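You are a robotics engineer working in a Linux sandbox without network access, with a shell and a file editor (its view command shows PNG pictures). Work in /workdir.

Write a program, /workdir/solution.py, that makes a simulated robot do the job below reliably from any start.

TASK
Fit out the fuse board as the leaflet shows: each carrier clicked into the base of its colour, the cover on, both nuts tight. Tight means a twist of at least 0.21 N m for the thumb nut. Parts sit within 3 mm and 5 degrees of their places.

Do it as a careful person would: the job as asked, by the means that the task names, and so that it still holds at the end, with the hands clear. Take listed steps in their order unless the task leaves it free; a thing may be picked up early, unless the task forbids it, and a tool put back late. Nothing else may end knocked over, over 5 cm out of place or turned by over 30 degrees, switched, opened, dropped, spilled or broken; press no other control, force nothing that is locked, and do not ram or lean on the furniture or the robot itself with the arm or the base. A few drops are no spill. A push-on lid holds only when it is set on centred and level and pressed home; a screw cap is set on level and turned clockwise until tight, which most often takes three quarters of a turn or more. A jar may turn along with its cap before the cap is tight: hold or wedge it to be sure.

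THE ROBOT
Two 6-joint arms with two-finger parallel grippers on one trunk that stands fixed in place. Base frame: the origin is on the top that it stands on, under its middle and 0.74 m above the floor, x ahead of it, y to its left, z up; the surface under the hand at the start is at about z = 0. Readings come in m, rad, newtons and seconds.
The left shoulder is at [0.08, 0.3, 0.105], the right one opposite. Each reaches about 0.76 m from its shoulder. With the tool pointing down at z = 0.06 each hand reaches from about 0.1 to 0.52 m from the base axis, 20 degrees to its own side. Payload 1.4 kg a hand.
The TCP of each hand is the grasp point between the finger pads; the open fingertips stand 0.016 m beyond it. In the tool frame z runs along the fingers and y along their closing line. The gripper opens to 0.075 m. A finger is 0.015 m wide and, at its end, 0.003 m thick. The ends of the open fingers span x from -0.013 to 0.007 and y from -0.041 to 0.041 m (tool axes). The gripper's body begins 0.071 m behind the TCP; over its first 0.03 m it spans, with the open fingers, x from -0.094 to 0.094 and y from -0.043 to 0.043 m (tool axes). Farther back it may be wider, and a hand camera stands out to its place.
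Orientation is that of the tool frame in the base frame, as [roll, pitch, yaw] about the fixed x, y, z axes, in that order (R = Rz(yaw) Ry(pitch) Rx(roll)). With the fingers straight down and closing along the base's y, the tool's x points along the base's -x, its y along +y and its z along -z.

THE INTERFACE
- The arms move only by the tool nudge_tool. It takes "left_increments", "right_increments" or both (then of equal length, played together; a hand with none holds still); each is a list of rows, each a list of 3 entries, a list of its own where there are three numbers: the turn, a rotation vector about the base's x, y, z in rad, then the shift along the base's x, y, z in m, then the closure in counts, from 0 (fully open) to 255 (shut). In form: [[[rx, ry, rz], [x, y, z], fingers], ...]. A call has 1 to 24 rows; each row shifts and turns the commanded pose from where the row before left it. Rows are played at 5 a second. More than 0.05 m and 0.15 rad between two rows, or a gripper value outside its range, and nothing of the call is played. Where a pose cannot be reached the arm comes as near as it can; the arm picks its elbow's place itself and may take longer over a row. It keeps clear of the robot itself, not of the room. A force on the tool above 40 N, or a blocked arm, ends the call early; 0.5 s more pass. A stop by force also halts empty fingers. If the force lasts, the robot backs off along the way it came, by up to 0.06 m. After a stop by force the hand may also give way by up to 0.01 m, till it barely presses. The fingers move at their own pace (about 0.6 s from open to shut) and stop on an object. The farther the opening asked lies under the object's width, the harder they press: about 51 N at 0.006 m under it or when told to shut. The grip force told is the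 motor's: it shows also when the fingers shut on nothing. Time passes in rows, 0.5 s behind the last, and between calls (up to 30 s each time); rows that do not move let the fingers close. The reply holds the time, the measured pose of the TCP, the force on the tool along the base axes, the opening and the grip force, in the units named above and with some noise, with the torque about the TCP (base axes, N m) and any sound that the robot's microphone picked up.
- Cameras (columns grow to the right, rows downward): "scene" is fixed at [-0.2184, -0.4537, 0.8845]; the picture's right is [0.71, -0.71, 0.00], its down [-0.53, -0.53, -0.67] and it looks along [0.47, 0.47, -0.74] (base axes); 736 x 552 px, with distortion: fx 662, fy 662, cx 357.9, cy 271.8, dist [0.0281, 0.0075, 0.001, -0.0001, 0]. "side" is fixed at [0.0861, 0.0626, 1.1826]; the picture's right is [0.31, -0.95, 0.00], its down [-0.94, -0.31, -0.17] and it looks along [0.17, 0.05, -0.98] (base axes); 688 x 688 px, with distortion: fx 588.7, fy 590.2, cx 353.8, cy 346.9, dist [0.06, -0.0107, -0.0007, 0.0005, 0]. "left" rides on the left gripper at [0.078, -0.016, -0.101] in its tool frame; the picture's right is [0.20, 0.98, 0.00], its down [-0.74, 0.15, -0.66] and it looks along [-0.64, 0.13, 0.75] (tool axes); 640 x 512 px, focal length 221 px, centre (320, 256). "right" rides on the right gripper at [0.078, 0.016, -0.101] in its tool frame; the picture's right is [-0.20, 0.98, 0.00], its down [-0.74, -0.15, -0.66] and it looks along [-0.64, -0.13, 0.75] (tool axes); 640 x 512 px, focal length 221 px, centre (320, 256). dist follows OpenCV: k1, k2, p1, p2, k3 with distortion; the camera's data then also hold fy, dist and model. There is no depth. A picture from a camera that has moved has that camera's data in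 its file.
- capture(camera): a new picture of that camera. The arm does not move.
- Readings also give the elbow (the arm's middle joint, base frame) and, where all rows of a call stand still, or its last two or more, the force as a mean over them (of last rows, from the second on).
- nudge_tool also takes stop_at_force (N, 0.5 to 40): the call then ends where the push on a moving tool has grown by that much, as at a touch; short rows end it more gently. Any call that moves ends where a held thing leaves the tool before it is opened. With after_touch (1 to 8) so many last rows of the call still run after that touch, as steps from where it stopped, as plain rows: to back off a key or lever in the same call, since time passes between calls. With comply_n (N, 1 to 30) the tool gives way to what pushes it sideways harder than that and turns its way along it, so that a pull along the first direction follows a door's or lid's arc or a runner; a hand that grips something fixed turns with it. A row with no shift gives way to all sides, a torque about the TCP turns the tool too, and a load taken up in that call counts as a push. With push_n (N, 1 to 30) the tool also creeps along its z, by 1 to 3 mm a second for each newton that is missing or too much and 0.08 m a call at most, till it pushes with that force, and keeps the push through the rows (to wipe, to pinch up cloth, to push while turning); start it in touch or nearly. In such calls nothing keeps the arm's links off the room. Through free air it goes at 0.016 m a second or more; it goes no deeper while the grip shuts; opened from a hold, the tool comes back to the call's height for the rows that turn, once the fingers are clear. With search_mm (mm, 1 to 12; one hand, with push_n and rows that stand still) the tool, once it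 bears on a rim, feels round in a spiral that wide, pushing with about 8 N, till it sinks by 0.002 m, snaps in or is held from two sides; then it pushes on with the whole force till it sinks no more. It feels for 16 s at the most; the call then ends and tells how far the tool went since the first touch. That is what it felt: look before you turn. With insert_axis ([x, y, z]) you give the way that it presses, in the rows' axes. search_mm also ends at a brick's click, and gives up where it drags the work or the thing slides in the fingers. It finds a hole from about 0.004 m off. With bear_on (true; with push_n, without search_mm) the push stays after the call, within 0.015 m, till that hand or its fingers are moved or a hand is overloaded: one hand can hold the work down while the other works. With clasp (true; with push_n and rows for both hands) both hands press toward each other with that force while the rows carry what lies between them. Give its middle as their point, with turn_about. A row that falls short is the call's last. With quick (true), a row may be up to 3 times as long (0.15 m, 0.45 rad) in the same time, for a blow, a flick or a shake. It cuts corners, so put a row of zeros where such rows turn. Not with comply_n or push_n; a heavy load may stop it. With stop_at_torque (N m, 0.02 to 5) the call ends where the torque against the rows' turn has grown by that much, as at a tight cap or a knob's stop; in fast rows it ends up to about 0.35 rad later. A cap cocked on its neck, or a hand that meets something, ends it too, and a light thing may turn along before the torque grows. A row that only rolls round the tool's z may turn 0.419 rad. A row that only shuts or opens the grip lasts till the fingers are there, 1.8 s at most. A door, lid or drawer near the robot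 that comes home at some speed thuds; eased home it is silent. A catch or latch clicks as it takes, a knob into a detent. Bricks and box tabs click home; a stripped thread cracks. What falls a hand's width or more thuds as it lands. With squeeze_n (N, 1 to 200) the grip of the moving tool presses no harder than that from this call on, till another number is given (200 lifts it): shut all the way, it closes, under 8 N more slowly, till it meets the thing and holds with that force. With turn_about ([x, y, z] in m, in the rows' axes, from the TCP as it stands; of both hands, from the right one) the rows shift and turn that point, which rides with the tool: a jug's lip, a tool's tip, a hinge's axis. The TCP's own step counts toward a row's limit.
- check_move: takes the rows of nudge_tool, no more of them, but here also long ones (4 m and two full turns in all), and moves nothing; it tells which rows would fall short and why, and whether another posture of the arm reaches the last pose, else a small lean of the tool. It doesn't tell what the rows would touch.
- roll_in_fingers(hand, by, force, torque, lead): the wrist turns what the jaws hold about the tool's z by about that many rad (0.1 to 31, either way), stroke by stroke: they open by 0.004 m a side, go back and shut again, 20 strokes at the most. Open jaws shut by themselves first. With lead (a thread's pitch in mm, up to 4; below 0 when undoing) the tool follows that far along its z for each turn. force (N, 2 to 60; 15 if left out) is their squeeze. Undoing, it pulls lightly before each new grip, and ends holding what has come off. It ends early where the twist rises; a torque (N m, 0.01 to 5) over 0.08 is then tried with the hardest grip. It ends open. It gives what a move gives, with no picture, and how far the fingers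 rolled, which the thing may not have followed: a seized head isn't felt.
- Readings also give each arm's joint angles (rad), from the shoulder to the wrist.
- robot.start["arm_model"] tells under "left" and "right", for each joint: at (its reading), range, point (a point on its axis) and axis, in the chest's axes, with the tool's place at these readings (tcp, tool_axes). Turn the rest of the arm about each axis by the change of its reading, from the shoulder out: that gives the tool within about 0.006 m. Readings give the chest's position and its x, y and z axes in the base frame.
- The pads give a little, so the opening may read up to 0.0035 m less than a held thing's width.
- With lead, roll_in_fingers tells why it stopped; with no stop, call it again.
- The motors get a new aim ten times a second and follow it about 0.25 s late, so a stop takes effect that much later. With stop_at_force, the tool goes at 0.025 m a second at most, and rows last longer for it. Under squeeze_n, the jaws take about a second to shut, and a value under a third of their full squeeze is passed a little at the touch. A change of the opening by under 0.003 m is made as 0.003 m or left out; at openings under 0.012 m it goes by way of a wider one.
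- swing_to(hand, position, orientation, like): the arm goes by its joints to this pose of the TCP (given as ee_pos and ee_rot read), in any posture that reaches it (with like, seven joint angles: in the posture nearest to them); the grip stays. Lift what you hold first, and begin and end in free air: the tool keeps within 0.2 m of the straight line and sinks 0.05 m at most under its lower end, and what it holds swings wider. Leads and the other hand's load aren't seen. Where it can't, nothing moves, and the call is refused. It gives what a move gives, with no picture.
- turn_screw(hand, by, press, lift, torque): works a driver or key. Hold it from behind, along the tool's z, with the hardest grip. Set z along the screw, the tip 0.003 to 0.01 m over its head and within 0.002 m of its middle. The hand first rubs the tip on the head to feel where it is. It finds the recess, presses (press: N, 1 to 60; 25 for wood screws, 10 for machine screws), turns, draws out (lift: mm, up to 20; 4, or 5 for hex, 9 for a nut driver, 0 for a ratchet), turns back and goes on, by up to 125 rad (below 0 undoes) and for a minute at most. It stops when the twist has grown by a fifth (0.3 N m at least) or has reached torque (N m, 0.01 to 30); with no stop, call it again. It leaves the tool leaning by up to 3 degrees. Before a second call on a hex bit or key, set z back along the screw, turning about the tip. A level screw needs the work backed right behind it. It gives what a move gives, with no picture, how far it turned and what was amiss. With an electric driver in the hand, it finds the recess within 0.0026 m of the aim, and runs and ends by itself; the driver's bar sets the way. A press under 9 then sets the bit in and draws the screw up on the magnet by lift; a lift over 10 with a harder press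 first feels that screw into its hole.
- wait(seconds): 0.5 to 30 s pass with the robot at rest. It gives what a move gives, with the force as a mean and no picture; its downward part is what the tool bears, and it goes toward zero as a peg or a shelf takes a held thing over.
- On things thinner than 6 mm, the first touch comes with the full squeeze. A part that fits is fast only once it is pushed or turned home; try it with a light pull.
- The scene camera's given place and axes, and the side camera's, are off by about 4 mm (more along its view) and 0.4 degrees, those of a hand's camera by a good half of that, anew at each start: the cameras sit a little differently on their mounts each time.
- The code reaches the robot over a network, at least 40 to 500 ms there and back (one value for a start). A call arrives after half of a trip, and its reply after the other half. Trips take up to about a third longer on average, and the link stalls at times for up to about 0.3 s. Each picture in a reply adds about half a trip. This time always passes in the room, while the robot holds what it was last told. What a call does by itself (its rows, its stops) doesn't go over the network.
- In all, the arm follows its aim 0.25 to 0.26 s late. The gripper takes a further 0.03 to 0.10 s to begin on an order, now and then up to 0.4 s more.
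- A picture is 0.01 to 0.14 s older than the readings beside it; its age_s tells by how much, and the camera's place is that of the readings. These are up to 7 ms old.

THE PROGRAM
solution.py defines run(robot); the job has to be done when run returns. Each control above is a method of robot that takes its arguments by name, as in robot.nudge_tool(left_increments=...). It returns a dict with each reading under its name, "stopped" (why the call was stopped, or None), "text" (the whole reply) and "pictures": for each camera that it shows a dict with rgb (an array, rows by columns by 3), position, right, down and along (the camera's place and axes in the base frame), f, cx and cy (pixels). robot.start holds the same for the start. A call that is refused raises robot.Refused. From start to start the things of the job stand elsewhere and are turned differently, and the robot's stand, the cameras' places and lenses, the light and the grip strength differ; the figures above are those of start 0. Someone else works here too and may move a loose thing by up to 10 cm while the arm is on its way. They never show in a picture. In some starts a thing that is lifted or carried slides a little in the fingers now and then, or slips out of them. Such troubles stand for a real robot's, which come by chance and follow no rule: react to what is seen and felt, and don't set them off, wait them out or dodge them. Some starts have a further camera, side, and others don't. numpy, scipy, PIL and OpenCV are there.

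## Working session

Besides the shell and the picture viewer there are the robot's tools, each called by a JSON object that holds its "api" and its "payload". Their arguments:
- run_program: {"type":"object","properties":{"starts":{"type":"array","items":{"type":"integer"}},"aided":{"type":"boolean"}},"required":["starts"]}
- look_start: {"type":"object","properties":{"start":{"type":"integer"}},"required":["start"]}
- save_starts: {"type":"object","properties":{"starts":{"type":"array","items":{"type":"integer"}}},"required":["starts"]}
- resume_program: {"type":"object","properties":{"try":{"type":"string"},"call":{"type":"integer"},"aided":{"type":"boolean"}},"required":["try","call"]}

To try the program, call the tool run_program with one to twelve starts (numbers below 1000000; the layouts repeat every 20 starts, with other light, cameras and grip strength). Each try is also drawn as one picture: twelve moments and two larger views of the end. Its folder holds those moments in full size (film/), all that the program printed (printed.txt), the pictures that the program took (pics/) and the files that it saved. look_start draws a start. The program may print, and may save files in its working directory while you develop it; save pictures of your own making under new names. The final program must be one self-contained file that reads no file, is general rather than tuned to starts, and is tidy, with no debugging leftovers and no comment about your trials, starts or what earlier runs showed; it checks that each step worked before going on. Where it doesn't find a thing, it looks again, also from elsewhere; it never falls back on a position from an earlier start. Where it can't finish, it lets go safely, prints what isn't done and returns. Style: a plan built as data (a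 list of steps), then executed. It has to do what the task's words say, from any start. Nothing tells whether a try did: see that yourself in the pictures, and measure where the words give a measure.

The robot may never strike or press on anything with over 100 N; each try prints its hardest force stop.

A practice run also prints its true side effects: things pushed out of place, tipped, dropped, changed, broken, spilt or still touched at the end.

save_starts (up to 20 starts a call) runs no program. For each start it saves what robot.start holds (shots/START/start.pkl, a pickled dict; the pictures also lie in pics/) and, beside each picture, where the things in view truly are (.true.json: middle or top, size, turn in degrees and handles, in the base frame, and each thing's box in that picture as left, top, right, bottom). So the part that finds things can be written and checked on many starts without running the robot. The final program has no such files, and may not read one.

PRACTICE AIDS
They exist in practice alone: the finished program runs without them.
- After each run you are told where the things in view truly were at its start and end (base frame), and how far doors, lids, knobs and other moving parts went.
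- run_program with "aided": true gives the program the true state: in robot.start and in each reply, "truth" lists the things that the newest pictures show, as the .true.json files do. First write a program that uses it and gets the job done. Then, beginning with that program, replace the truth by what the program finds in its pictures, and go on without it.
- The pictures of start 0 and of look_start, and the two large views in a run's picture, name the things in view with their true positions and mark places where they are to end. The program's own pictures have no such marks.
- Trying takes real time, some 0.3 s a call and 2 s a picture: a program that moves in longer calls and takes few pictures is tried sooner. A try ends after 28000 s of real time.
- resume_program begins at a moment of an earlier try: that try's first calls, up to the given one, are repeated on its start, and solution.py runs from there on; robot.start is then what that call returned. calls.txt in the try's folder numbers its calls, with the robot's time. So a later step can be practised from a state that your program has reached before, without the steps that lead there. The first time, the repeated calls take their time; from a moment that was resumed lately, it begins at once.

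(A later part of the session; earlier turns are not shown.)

View /workdir/dev/o.png

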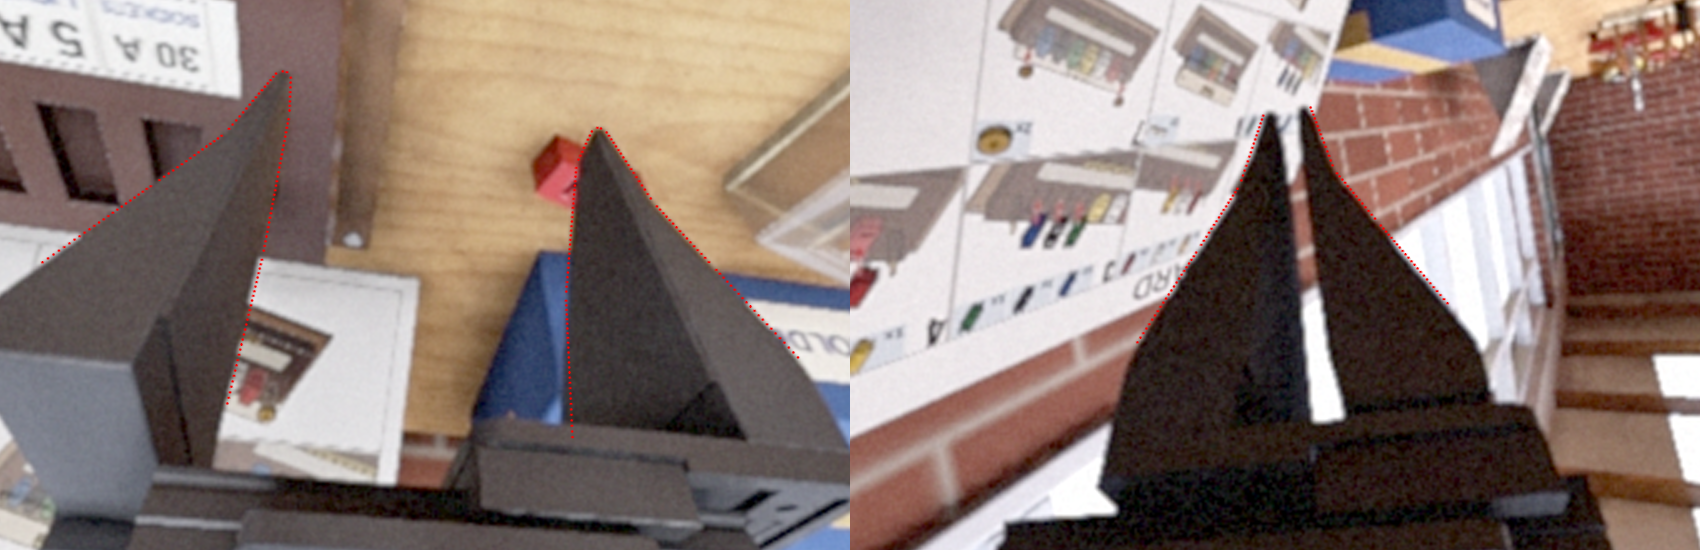

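```bash
cd /workdir/dev; wc src/*; cat src/a_* src/b_* src/d_*
```

```text
   177    765   5506 src/a_geometry.py
   144    945   6901 src/b_robot.py
   223   1117   9277 src/c_shapes.py
   221   1512  12013 src/d_vision.py
    95    631   4789 src/e_calibration.py
   165    820   7739 src/f_arm.py
   158    872   7508 src/g_finding.py
   168    982   8927 src/h_world.py
   194   1178  10658 src/i_looking.py
   232   1531  12476 src/j_planning.py
   151    705   7276 src/k_handling.py
   171    976   8157 src/l_fitting.py
    65    407   2569 src/m_plan.py
    48    135   1603 src/n_run.py
  2212  12576 105399 total
"""Fit out the fuse board: six bases, six carriers, the cover and two thumb nuts.

Poses are 4 x 4 matrices in the robot's base frame, in metres and radians. Most helpers take
whole arrays of poses or joint angles as well.
"""
import contextlib
import functools
import itertools
from dataclasses import dataclass, field, replace

import cv2
import numpy as np
from scipy.sparse.csgraph import dijkstra
from scipy.spatial.transform import Rotation

MM = 1e-3
DEG = np.pi / 180
norm = np.linalg.norm


# ---------------------------------------------------------------------------- poses

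def shift(x=0.0, y=0.0, z=0.0):
    pose = np.zeros(np.broadcast(x, y, z).shape + (4, 4)) + np.eye(4)
    pose[..., 0, 3], pose[..., 1, 3], pose[..., 2, 3] = x, y, z
    return pose


def along(vector):
    return shift(*np.moveaxis(vector, -1, 0))


def turn(axis, angle):
    i, j = {'x': (1, 2), 'y': (2, 0), 'z': (0, 1)}[axis]
    pose = np.zeros(np.shape(angle) + (4, 4)) + np.eye(4)
    pose[..., i, i] = pose[..., j, j] = np.cos(angle)
    pose[..., j, i], pose[..., i, j] = np.sin(angle), -np.sin(angle)
    return pose


def twist(v):
    """The pose for a shift v[:3] and a rotation vector v[3:]."""
    v = np.asarray(v, float)
    pose = along(v[..., :3])
    pose[..., :3, :3] = Rotation.from_rotvec(v[..., 3:].reshape(-1, 3)).as_matrix().reshape(v.shape[:-1] + (3, 3))
    return pose


def untwist(pose):
    return np.concatenate([pose[..., :3, 3], Rotation.from_matrix(pose[..., :3, :3]).as_rotvec()], -1)


def inv(pose):
    return np.linalg.inv(pose)


def put(pose, points):
    """Points of a thing's own frame, in the frame that its pose is given in."""
    points = np.asarray(points, float)
    turned = points @ np.swapaxes(pose[..., :3, :3], -1, -2)
    return turned + (pose[..., None, :3, 3] if points.ndim > 1 else pose[..., :3, 3])


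def line(a, b, count):
    """So many poses on the straight way from a to b; the last one is b."""
    return a @ twist(np.arange(1, count + 1)[:, None] / count * untwist(inv(a) @ b))


def gap(a, b):
    """How far two poses lie apart: the distance and the angle."""
    v = untwist(inv(a) @ b)
    return norm(v[..., :3], axis=-1), norm(v[..., 3:], axis=-1)


def levelled(pose):
    """The nearest pose that has one of its axes upright."""
    up = max(np.r_[pose[:3, :3].T, -pose[:3, :3].T], key=lambda axis: axis[2])
    return along(pose[:3, 3]) @ twist(np.r_[0, 0, 0, np.cross(up, (0, 0, 1))]) @ along(-pose[:3, 3]) @ pose


def ramp(value, off, on):
    """0 at off, 1 at on, and level beyond them."""
    return np.clip((value - off) / (on - off), 0, 1)


def first(offer):
    return offer[0]


def heading(pose):
    return np.arctan2(pose[1, 0], pose[0, 0])


def spread(xyz_mm, turns_deg):
    """How unsure a pose is along and about its own axes, as columns of one standard deviation."""
    sd = np.r_[np.broadcast_to(xyz_mm, 3) * MM, np.broadcast_to(turns_deg, 3) * DEG]
    return np.diag(sd)


def respread(columns, pose):
    """The same doubt, told for a frame that stands at this pose in the first one."""
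    turns = columns[3:].T
    shifts = columns[:3].T + np.cross(turns, pose[:3, 3])
    return np.vstack([(shifts @ pose[:3, :3]).T, (turns @ pose[:3, :3]).T])


DOWN = turn('y', np.pi)


def tool_down(yaw=0.0, pitch=0.0):
    """Fingers down; with a pitch above zero they point outward and the camera sinks."""
    return turn('z', yaw) @ turn('y', -pitch) @ DOWN


# ---------------------------------------------------------------------------- solids
# A solid is six planes (outward normal, offset); a set of solids is an array of them.

NO_SOLIDS = np.zeros((0, 6, 4))
NO_BALLS = np.zeros((0, 4))


def box(xs, ys, zs):
    planes = np.zeros((1, 6, 4))
    for axis, (low, high) in enumerate((xs, ys, zs)):
        planes[0, 2 * axis, [axis, 3]] = -1, low
        planes[0, 2 * axis + 1, [axis, 3]] = 1, -high
    return planes


def centred(*sizes):
    return [(-size / 2, size / 2) for size in sizes]


def join(*solids):
    return np.concatenate([NO_SOLIDS, *solids])


def moved(pose, solids):
    return solids @ inv(pose)


def grown(solids, by):
    return solids - np.array([0, 0, 0, by])


def distances(points, solids):
    """The distance of each point from the nearest solid, a little short near corners."""
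    if not len(solids):
        return np.full(points.shape[:-1], np.inf)
    planes = np.swapaxes(solids, 0, 1).reshape(-1, 4)
    beyond = points @ planes[:, :3].T + planes[:, 3]
    return beyond.reshape(points.shape[:-1] + (6, -1)).max(-2).min(-1)


def clearance(balls, solids):
    """How near a set of balls (x, y, z, radius) comes to the solids."""
    return (distances(balls[..., :3], solids) - balls[..., 3]).min(-1)


def hidden(eye, points, solids):
    """Which of the points a solid hides from the eye."""
    outside = solids[..., :3] @ eye + solids[..., 3]
    rate = np.einsum('spk,nk->nsp', solids[..., :3], points - eye) + 1e-12
    crossing = -outside / rate
    enters = np.where(rate < 0, crossing, 0).max(2, initial=0)
    leaves = np.where(rate > 0, crossing, 1).min(2, initial=1)
    return (enters < leaves).any(1)


def skin(xs, ys, zs, step):
    """Points on the faces of a box, at most a step apart."""
    ticks = [np.linspace(low, high, int(np.ceil((high - low) / step)) + 1) for low, high in (xs, ys, zs)]
    grid = np.stack(np.meshgrid(*ticks, indexing='ij'), -1)
    outer = np.ones(grid.shape[:3], bool)
    outer[1:-1, 1:-1, 1:-1] = False
    return grid[outer]


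# ---------------------------------------------------------------------------- the robot's build

SIDES = {'left': 1, 'right': -1}
SHOULDER = np.array([0.06, 0.3, 0.105])
LINKS = [((0, 0, 0), 'z'), ((0.02, 0, 0), 'y'), ((0, 0, 0.264), 'y'), ((-0.06, 0, 0.245), 'y'),
         ((0, 0, 0.074), 'x'), ((0, 0, 0), 'z')]
WRIST_TO_TCP = np.array([0.044, 0, 0.1663])
LOWEST = np.array([-2.58, -1.535, 0.30, -1.535, -1.535, -2.059])
HIGHEST = np.array([2.58, 2.059, 3.054, 1.535, 1.535, 2.059])
MASSES = [(1, 1.4, (0, 0, 0.132)), (2, 0.95, (-0.055, 0, 0.12)), (3, 0.45, (-0.03, 0, 0.055)),
          (4, 0.35, (0, 0, 0)), (5, 0.8, (0.005, 0, 0.075))]
FULL_OPENING = 0.0752

# Cuts through a finger, from its tip back: z, the x of its back edge, its thickness.
FINGER_CUTS = [(0.016, -0.007, 0.003), (0.0, -0.016, 0.005), (-0.025, -0.040, 0.014),
               (-0.050, -0.075, 0.024), (-0.071, -0.094, 0.026)]
FINGER_FRONT = 0.007
UPPER_ARM = box((-0.036, 0.036), (-0.042, 0.042), (-0.036, 0.30))
PALM = (-0.094, 0.012), (-0.043, 0.043), (-0.10, -0.071)


def link_poses(side, q):
    """The six links and, last, the tool."""
    pose, poses = shift(*SHOULDER * (1, side, 1)), []
    for (step, axis), angle in zip(LINKS, np.moveaxis(q, -1, 0)):
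        pose = pose @ shift(*step) @ turn(axis, angle)
        poses.append(pose)
    return poses + [pose @ shift(*WRIST_TO_TCP)]


def tool_pose(side, q):
    return link_poses(side, q)[-1]


def joints_for(side, pose):
    """The joint angles for a tool pose; NaN where it is too far."""
    wrist = pose[..., :3, 3] - pose[..., :3, :3] @ WRIST_TO_TCP - SHOULDER * (1, side, 1)
    swing = np.arctan2(wrist[..., 1], wrist[..., 0])
    cos, sin = np.cos(swing)[..., None], np.sin(swing)[..., None]
    out = cos * pose[..., 0, :3] + sin * pose[..., 1, :3]
    across = cos * pose[..., 1, :3] - sin * pose[..., 0, :3]
    dip = np.arctan2(out[..., 2], pose[..., 2, 2]) % (2 * np.pi)
    hub = LINKS[4][0][2]
    ahead = np.hypot(wrist[..., 0], wrist[..., 1]) - LINKS[1][0][0] - hub * np.sin(dip)
    up = wrist[..., 2] - hub * np.cos(dip)
    upper, fore = norm(LINKS[2][0]), norm(LINKS[3][0])
    with np.errstate(invalid='ignore'):
        bend = np.arccos((ahead ** 2 + up ** 2 - upper ** 2 - fore ** 2) / (2 * upper * fore))
    lift = np.arctan2(ahead, up) - np.arctan2(fore * np.sin(bend), upper + fore * np.cos(bend))
    elbow = bend + np.arctan2(-LINKS[3][0][0], LINKS[3][0][2])
    return np.stack([swing, lift, elbow, dip - lift - elbow, np.arcsin(np.clip(-across[..., 2], -1, 1)),
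                     np.arctan2(across[..., 0], across[..., 1])], -1)


def posture(side, swing, reach, height, pitch):
    """Joint angles that hold the tool in the arm's own plane; a swing above zero is toward the other arm."""
    foot = shift(SHOULDER[0], side * SHOULDER[1]) @ turn('z', -side * swing)
    return joints_for(side, foot @ shift(reach, 0, height) @ tool_down(0, pitch))


def slack(q):
    """How far the joints are from their nearest limit, the stretched elbow counting less; below zero if out of reach."""
    return np.nan_to_num(np.minimum((q - LOWEST) * (1, 1, 0.4, 1, 1, 1), HIGHEST - q).min(-1), nan=-9)


def joint_torques(links, point, force):
    """The torque about each joint of a force at a point."""
    axes = np.stack([link[..., :3, 'xyz'.index(axis)] for link, (_, axis) in zip(links, LINKS)])
    levers = point - np.stack(links[:6])[..., :3, 3]
    return np.moveaxis((axes * np.cross(levers, force)).sum(-1), 0, -1)


def weight_torques(side, q):
    links = link_poses(side, q)
    return sum(joint_torques(links, put(links[link], centre), (0, 0, -9.81 * mass)) * (np.arange(6) <= link)
               for link, mass, centre in MASSES)


def hand_solids(opening):
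    """The fingers and the palm, in the tool frame."""
    solids = [box(*PALM)]
    for (z0, back0, thick0), (z1, back1, thick1) in zip(FINGER_CUTS, FINGER_CUTS[1:]):
        planes = box((0, FINGER_FRONT), (opening / 2, 0), (z1, z0))
        back, outer = (back1 - back0) / (z1 - z0), (thick1 - thick0) / (z1 - z0)
        planes[0, 0] = -1, 0, back, back0 - back * z0
        planes[0, 3] = 0, 1, -outer, outer * z0 - thick0 - opening / 2
        planes /= norm(planes[..., :3], axis=-1, keepdims=True)
        solids += [planes, planes * (1, -1, 1, 1)]
    return join(*solids)


def wrist_solids(side):
    """The camera and the wrist, in the tool frame."""
    return join(box((-0.01, 0.10), np.add((-0.02, 0.02), -0.016 * side), (-0.14, -0.088)),
                box((-0.084, -0.004), (-0.04, 0.04), (-0.21, -0.10)))


@functools.cache
def hand_balls(side, opening_mm):
    """The hand as balls (x, y, z, radius) in the tool frame: fingers, palm, camera and wrist."""
    cuts, points = np.array(FINGER_CUTS)[::-1], []
    for z in (0.016, 0.011, 0.005, -0.002, -0.01, -0.02, -0.03, -0.042, -0.055, -0.07):
        back, thick = (np.interp(z, cuts[:, 0], cuts[:, k]) for k in (1, 2))
        for x in np.linspace(back, FINGER_FRONT, 2 + int((FINGER_FRONT - back) / 0.012)):
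            points += [(x, sign * (opening_mm * MM / 2 + y), z, 0) for sign in (-1, 1) for y in (0, thick)]
    points += [(x, y, -0.088, 0.02) for x in np.linspace(-0.081, -0.001, 5) for y in np.linspace(-0.03, 0.03, 4)]
    points += [(x, -0.016 * side, -0.128 + 0.2 * x, 0.011) for x in (0.0, 0.02, 0.04, 0.06)]
    points += [(0.081, -0.016 * side, -0.106, 0.021)]
    points += [(-WRIST_TO_TCP[0], 0, z, 0.04) for z in (-0.115, -0.145, -0.175)]
    return np.array(points)


def put_balls(pose, balls):
    centres = put(pose, balls[..., :3])
    return np.concatenate([centres, np.broadcast_to(balls[..., 3:], centres.shape[:-1] + (1,))], -1)


def arm_balls(side, q):
    """The arm from the shoulder to the wrist as balls in the base frame."""
    links = link_poses(side, q)
    balls = {1: [(0, 0, z, 0.045) for z in np.linspace(0.06, 0.264, 5)],
             2: [(-0.06, 0, z, 0.042) for z in np.linspace(0, 0.245, 6)],
             3: [(-0.03, 0, 0.06, 0.055)]}
    return np.concatenate([put_balls(links[k], np.array(balls[k])) for k in balls], -2)


def arm_solids(side, q, opening, seat):
    """The whole arm but for its foot, in the base frame."""
    links = link_poses(side, q)
    return join(moved(links[1], UPPER_ARM),
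                moved(links[2], box((-0.10, -0.02), (-0.042, 0.042), (-0.04, 0.28))),
                moved(links[3], box((-0.08, 0.03), (-0.04, 0.04), (-0.03, 0.11))),
                moved(links[6] @ seat, join(hand_solids(opening), wrist_solids(side))))


def foot_solids(side):
    return moved(shift(SHOULDER[0], side * SHOULDER[1]),
                 join(box((-0.04, 0.04), (-0.10, 0.10), (0, 0.012)), box((-0.045, 0.05), (-0.048, 0.048), (0, 0.15))))


TABLE = box(*centred(4, 4), (-1, 0))
MAST = join(box(*centred(0.11, 0.11), (0, 0.07)),
            moved(shift(z=0.05) @ turn('y', -17 * DEG), box(*centred(0.06, 0.06), (0, 1.2))))

# ---------------------------------------------------------------------------- pictures

def camera_pose(picture):
    pose = shift(*picture['position'])
    u, _, vt = np.linalg.svd(np.array([picture['right'], picture['down'], picture['along']]).T)
    pose[:3, :3] = u @ vt
    return pose


def sample(image, pixels):
    """The image's values at these pixels (an array of any shape), zero outside it."""
    flat = pixels.reshape(-1, 2).astype(np.float32)
    padded = np.resize(flat, (len(flat) // 1024 + 1, 1024, 2))
    values = cv2.remap(image, padded, None, cv2.INTER_LINEAR)
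    return values.reshape((-1,) + image.shape[2:])[:len(flat)].reshape(pixels.shape[:-1] + image.shape[2:])


class View:
    """A picture, the pose of its camera, and what stands in the camera's way (in the camera's frame)."""

    def __init__(self, picture, pose, own_solids=NO_SOLIDS):
        self.picture, self.pose, self.own_solids = picture, pose, own_solids
        self.focal = np.array([picture['f'], picture.get('fy', picture['f'])], float)
        self.centre = np.array([picture['cx'], picture['cy']]) - 0.5
        self.size = np.array(np.shape(picture['rgb'])[1::-1])

    def rgb(self):
        rgb = np.asarray(self.picture['rgb'], np.float32)
        if self.picture.get('dist') is None:
            return rgb
        matrix = np.diag([*self.focal, 1.0])
        matrix[:2, 2] = self.centre
        return cv2.undistort(rgb, matrix, np.array(self.picture['dist'], float))

    def project(self, points):
        """Pixels for points of the camera's frame."""
        return points[..., :2] / np.maximum(points[..., 2:], 1e-4) * self.focal + self.centre

    def pixels(self, points):
        return self.project(put(inv(self.pose), points))

    def rays(self, pixels):
        plane = (pixels - self.centre) / self.focal
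        return np.concatenate([plane, np.ones_like(plane[..., :1])], -1) @ self.pose[:3, :3].T

    def on_level(self, pixels, z):
        rays, eye = self.rays(pixels), self.pose[:3, 3]
        return eye + rays * (z - eye[2]) / np.minimum(rays[..., 2:], -1e-6)

    def shows(self, points, solids=NO_SOLIDS):
        """Which of these points lie in the picture with nothing in front of them."""
        local = put(inv(self.pose), points)
        pixels = self.project(local)
        shown = (local[:, 2] > 0.02) & (pixels > 4).all(1) & (pixels < self.size - 5).all(1)
        shown[shown] = ~hidden(np.zeros(3), local[shown], join(self.own_solids, moved(inv(self.pose), solids)))
        return shown

    def edge_map(self):
        """How clearly an edge runs through each pixel, and which way: gx gx, gx gy, gy gy."""
        smooth = cv2.GaussianBlur(np.log(self.rgb + 25), (0, 0), 1.2)
        gx, gy = cv2.Sobel(smooth, -1, 1, 0) / 8, cv2.Sobel(smooth, -1, 0, 1) / 8
        tensor = np.stack([(gx * gx).sum(2), (gx * gy).sum(2), (gy * gy).sum(2)], -1)
        return tensor / (tensor[..., :1] + tensor[..., 2:] + 0.003)

    def colour_maps(self):
        """For each colour, how surely each pixel has it; the table's wood is the reference for the lighting."""
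        rgb = cv2.GaussianBlur(self.rgb, (0, 0), 0.7) / 255
        hsv = cv2.cvtColor(rgb, cv2.COLOR_RGB2HSV)
        hue, saturation, value = (hsv[..., 0] + 60) % 360 - 60, hsv[..., 1], hsv[..., 2]
        wood = (abs(hue - 30) < 12) & (abs(saturation - 0.53) < 0.22) & (value > 0.3)
        wood_hue, wood_saturation, _ = np.median(np.r_[hsv[wood][::4], [(30, 0.53, 0)] * 500], axis=0)
        golden = hue - wood_hue + 35 * (saturation - wood_saturation)
        chroma = saturation * value
        coloured = ramp(chroma, 0.04, 0.08)
        least = rgb.min(2)
        usual = [cv2.resize(cv2.medianBlur(np.uint8(255 * image[::4, ::4]), 25), tuple(self.size)) / np.float32(255)
                 for image in (least, value)]
        return {
            'cream': ramp(least - usual[0], 0.08, 0.22) * ramp(saturation, 0.5, 0.4),
            'dark': ramp(value / (usual[1] + 0.01), 0.7, 0.45),
            'red': ramp(hue + 22 - 28 * saturation, 9, 4) * ramp(hue, -35, -25) * ramp(chroma, 0.13, 0.2),
            'yellow': ramp(golden, 8, 13) * ramp(hue, 75, 66) * ramp(saturation, 0.2, 0.3) * coloured,
            'brass': ramp(golden, 4, 9) * ramp(hue, 75, 66) * ramp(saturation, 0.2, 0.3) * coloured,
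            'green': ramp(hue, 62, 75) * ramp(hue, 185, 170) * ramp(saturation, 0.15, 0.25) * ramp(chroma, 0.03, 0.06),
            'blue': ramp(hue, 190, 200) * ramp(hue, 265, 250) * ramp(saturation, 0.3, 0.42) * coloured,
            'white': ramp(saturation, wood_saturation * 0.62, wood_saturation * 0.42) * ramp(value, 0.3, 0.45),
            'black': ramp(value, 0.42, 0.32) * ramp(rgb[..., 0] - rgb[..., 2], 0.08, 0.04) * ramp(chroma, 0.13, 0.08),
        }

    def nearest_edges(self, pixels, normals, reach):
        """For each pixel, how far along its normal the best edge lies, and how strong that is."""
        steps = np.arange(-reach - 1.5, reach + 1.6, 0.5)
        line = pixels[:, None] + normals[:, None] * steps[:, None]
        sideways = (normals[:, ::-1] * (1, -1))[:, None]
        profile = sum(sample(self.rgb, line + k * sideways) for k in (-1, 0, 1)) / 3
        strength, sharpness = (norm(values[:, 4:] - values[:, :-4], axis=2) + norm(values[:, 3:-1] - values[:, 1:-3], axis=2)
                               for values in (profile, profile ** 2))
        strength /= profile.mean((1, 2))[:, None] + 50
        steps, rows = steps[3:-3], np.arange(len(pixels))
        peaks = strength[:, 1:-1] * (strength[:, 1:-1] >= np.maximum(strength[:, :-2], strength[:, 2:]))
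        best = ((np.minimum(peaks, 1) + 0.05 * peaks) * np.exp(-0.8 * (steps / reach) ** 2)).argmax(1)
        # Bright sides bleed into dark ones; in squared values, which go as the light, they do not.
        exact = (sharpness[:, 1:-1] * (abs(steps - steps[best, None]) < 0.6)).argmax(1)
        before, middle, after = (sharpness[rows, exact + k] for k in range(3))
        curve = np.minimum(before - 2 * middle + after, -1e-6)
        return steps[exact] + np.clip(0.25 * (before - after) / curve, -0.4, 0.4), peaks[rows, best]


@dataclass
class Trace:
    """Points along the edges of a shape that a view shows."""
    points: np.ndarray
    pixels: np.ndarray
    normals: np.ndarray
    edge: np.ndarray
    slopes: np.ndarray


def trace(view, shape, pose, solids, step=3.0):
    """Slopes tell how many pixels each point moves across its edge for a twist of the shape."""
    local = inv(view.pose) @ pose
    start, end, face, other = np.swapaxes(shape.edges, 0, 1)
    toward = inv(local)[:3, 3] - (start + end) / 2
    distance = norm(toward, axis=1)
    facing, facing_too = ((toward * normal).sum(1) > 0.03 * distance for normal in (face, other))
    rounded = ((face * other).sum(1) > 0.8) & (abs(face[:, 2] - other[:, 2]) < 0.01) & (face[:, 2] < 0.99)
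    visible = np.where(rounded, facing != facing_too, facing | facing_too)
    length = norm(np.cross(end - start, toward), axis=1) / distance ** 2 * view.focal[0]
    counts = np.where(visible, np.clip(length / step, length > 1.5, 100), 0).astype(int)
    edge = np.repeat(np.arange(len(counts)), counts)
    share = (np.arange(len(edge)) - np.repeat(counts.cumsum() - counts, counts) + 1) / (counts[edge] + 1)
    points = start[edge] + (end - start)[edge] * share[:, None]
    shown = view.shows(put(pose, points), join(solids, moved(pose, grown(shape.solids, -0.7 * MM))))
    points, edge = points[shown], edge[shown]
    seen = put(local, points)
    pixels = view.project(seen)
    along = view.project(put(local, points + (end - start)[edge] * 1e-3)) - pixels
    normals = along[:, ::-1] * (-1, 1) / (norm(along, axis=1, keepdims=True) + 1e-12)
    across = normals * view.focal / seen[:, 2:]
    push = np.c_[across, -(across * seen[:, :2]).sum(1) / seen[:, 2]] @ local[:3, :3]
    return Trace(points, pixels, normals, edge, np.c_[push, np.cross(points, push)])


@dataclass
class Fit:
    """A pose found in a picture; weight and pull are the normal equations of its edges, for a twist of it."""
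    pose: np.ndarray
    support: float = 0.0
    count: int = 0
    colour: float = 0.0
    weight: np.ndarray = None
    pull: np.ndarray = None


def shown_spots(view, shape, pose, solids):
    """The shape's spots that the view shows, weighted so that the right colour on all of them scores 1."""
    if shape.colour is None:
        return np.zeros((0, 3)), np.zeros(0)
    eye, points = put(inv(pose), view.pose[:3, 3]), shape.spots[:, :3]
    in_line = (distances(points, shape.solids) > 0.003) & hidden(eye, 2 * points - eye, grown(shape.solids, 2 * MM))
    spots = shape.spots[view.shows(put(pose, points), solids) & ~in_line]
    return spots[:, :3], spots[:, 3] / np.where(spots[:, 3] > 0, (spots[:, 3] > 0).sum(), (spots[:, 3] < 0).sum())


def rough_fit(view, shape, pose, doubt, solids):
    """The twist, in standard deviations, that lays the shape best on the picture: a narrowing random search."""
    edges = trace(view, shape, pose, solids, step=5.0)
    spots, weights = shown_spots(view, shape, pose, solids)
    middle, scatter = np.zeros(doubt.shape[1]), np.eye(doubt.shape[1])
    if len(edges.points) < 8:
        return middle
    nx, ny = edges.normals.T
    match = np.c_[nx * nx - 0.35, 2 * nx * ny, ny * ny - 0.35] / len(nx)
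    random, best = np.random.default_rng(0), middle
    for _ in range(10):
        unsure = np.median(norm(edges.slopes @ doubt @ scatter, axis=1))
        if unsure < 0.7:
            break
        blur = np.clip(0.4 * unsure, 0.5, 5)
        tries = middle + 1.2 * random.normal(size=(int(np.clip(250 * unsure, 400, 1500)), len(middle))) @ scatter.T
        tries[0] = best
        poses = inv(view.pose) @ pose @ twist(tries @ doubt.T)
        on_edges = sample(cv2.GaussianBlur(view.edge_map, (0, 0), blur), view.project(put(poses, edges.points)))
        rating = 2 * np.einsum('tpk,pk->t', on_edges, match) - 0.002 * (tries ** 2).sum(1)
        if len(spots):
            colour = cv2.GaussianBlur(view.colour_maps[shape.colour], (0, 0), blur)
            rating += sample(colour, view.project(put(poses, spots))) @ weights
        leaders = tries[np.argsort(-rating)[:len(tries) // 25]]
        best, middle = leaders[0], leaders.mean(0)
        scatter = np.linalg.cholesky(0.85 * np.atleast_2d(np.cov(leaders.T)) + 0.1 * scatter @ scatter.T)
    return best


def fit(view, shape, pose, doubt, solids=NO_SOLIDS, search=True):
    """Lay a shape's edges on those of a picture, starting from a pose that is only this unsure."""
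    amount = rough_fit(view, shape, pose, doubt, solids) if search else np.zeros(doubt.shape[1])
    for reach in (3.5, 2.5, 2.0, 1.5):
        found = pose @ twist(doubt @ amount)
        edges = trace(view, shape, found, solids)
        if len(edges.points) < 8:
            return Fit(pose)
        offsets, strength = view.nearest_edges(edges.pixels, edges.normals, reach)
        trust = np.clip(strength / 0.3, 0, 1) ** 2 / 0.3 ** 2 / np.maximum(1, np.bincount(edges.edge)[edges.edge] / 5)
        slopes, step = edges.slopes @ doubt, np.zeros(len(amount))
        for _ in range(4):
            weights = trust / (1 + ((offsets - slopes @ step) / (0.35 * reach)) ** 2) ** 1.5
            step = np.linalg.solve((slopes.T * weights) @ slopes + np.eye(len(step)),
                                   (slopes.T * weights) @ offsets - amount)
        amount = amount + step
    left = offsets - slopes @ step
    support = np.mean(np.clip(strength / 0.25, 0, 1) * np.exp(-(left / 1.0) ** 2))
    weighted = edges.slopes.T * weights
    found = pose @ twist(doubt @ amount)
    spots, shares = shown_spots(view, shape, found, solids)
    colour = sample(view.colour_maps[shape.colour], view.pixels(put(found, spots))) @ shares if len(spots) else 0.0
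    return Fit(found, support, len(left), colour, weighted @ edges.slopes, weighted @ left)
```

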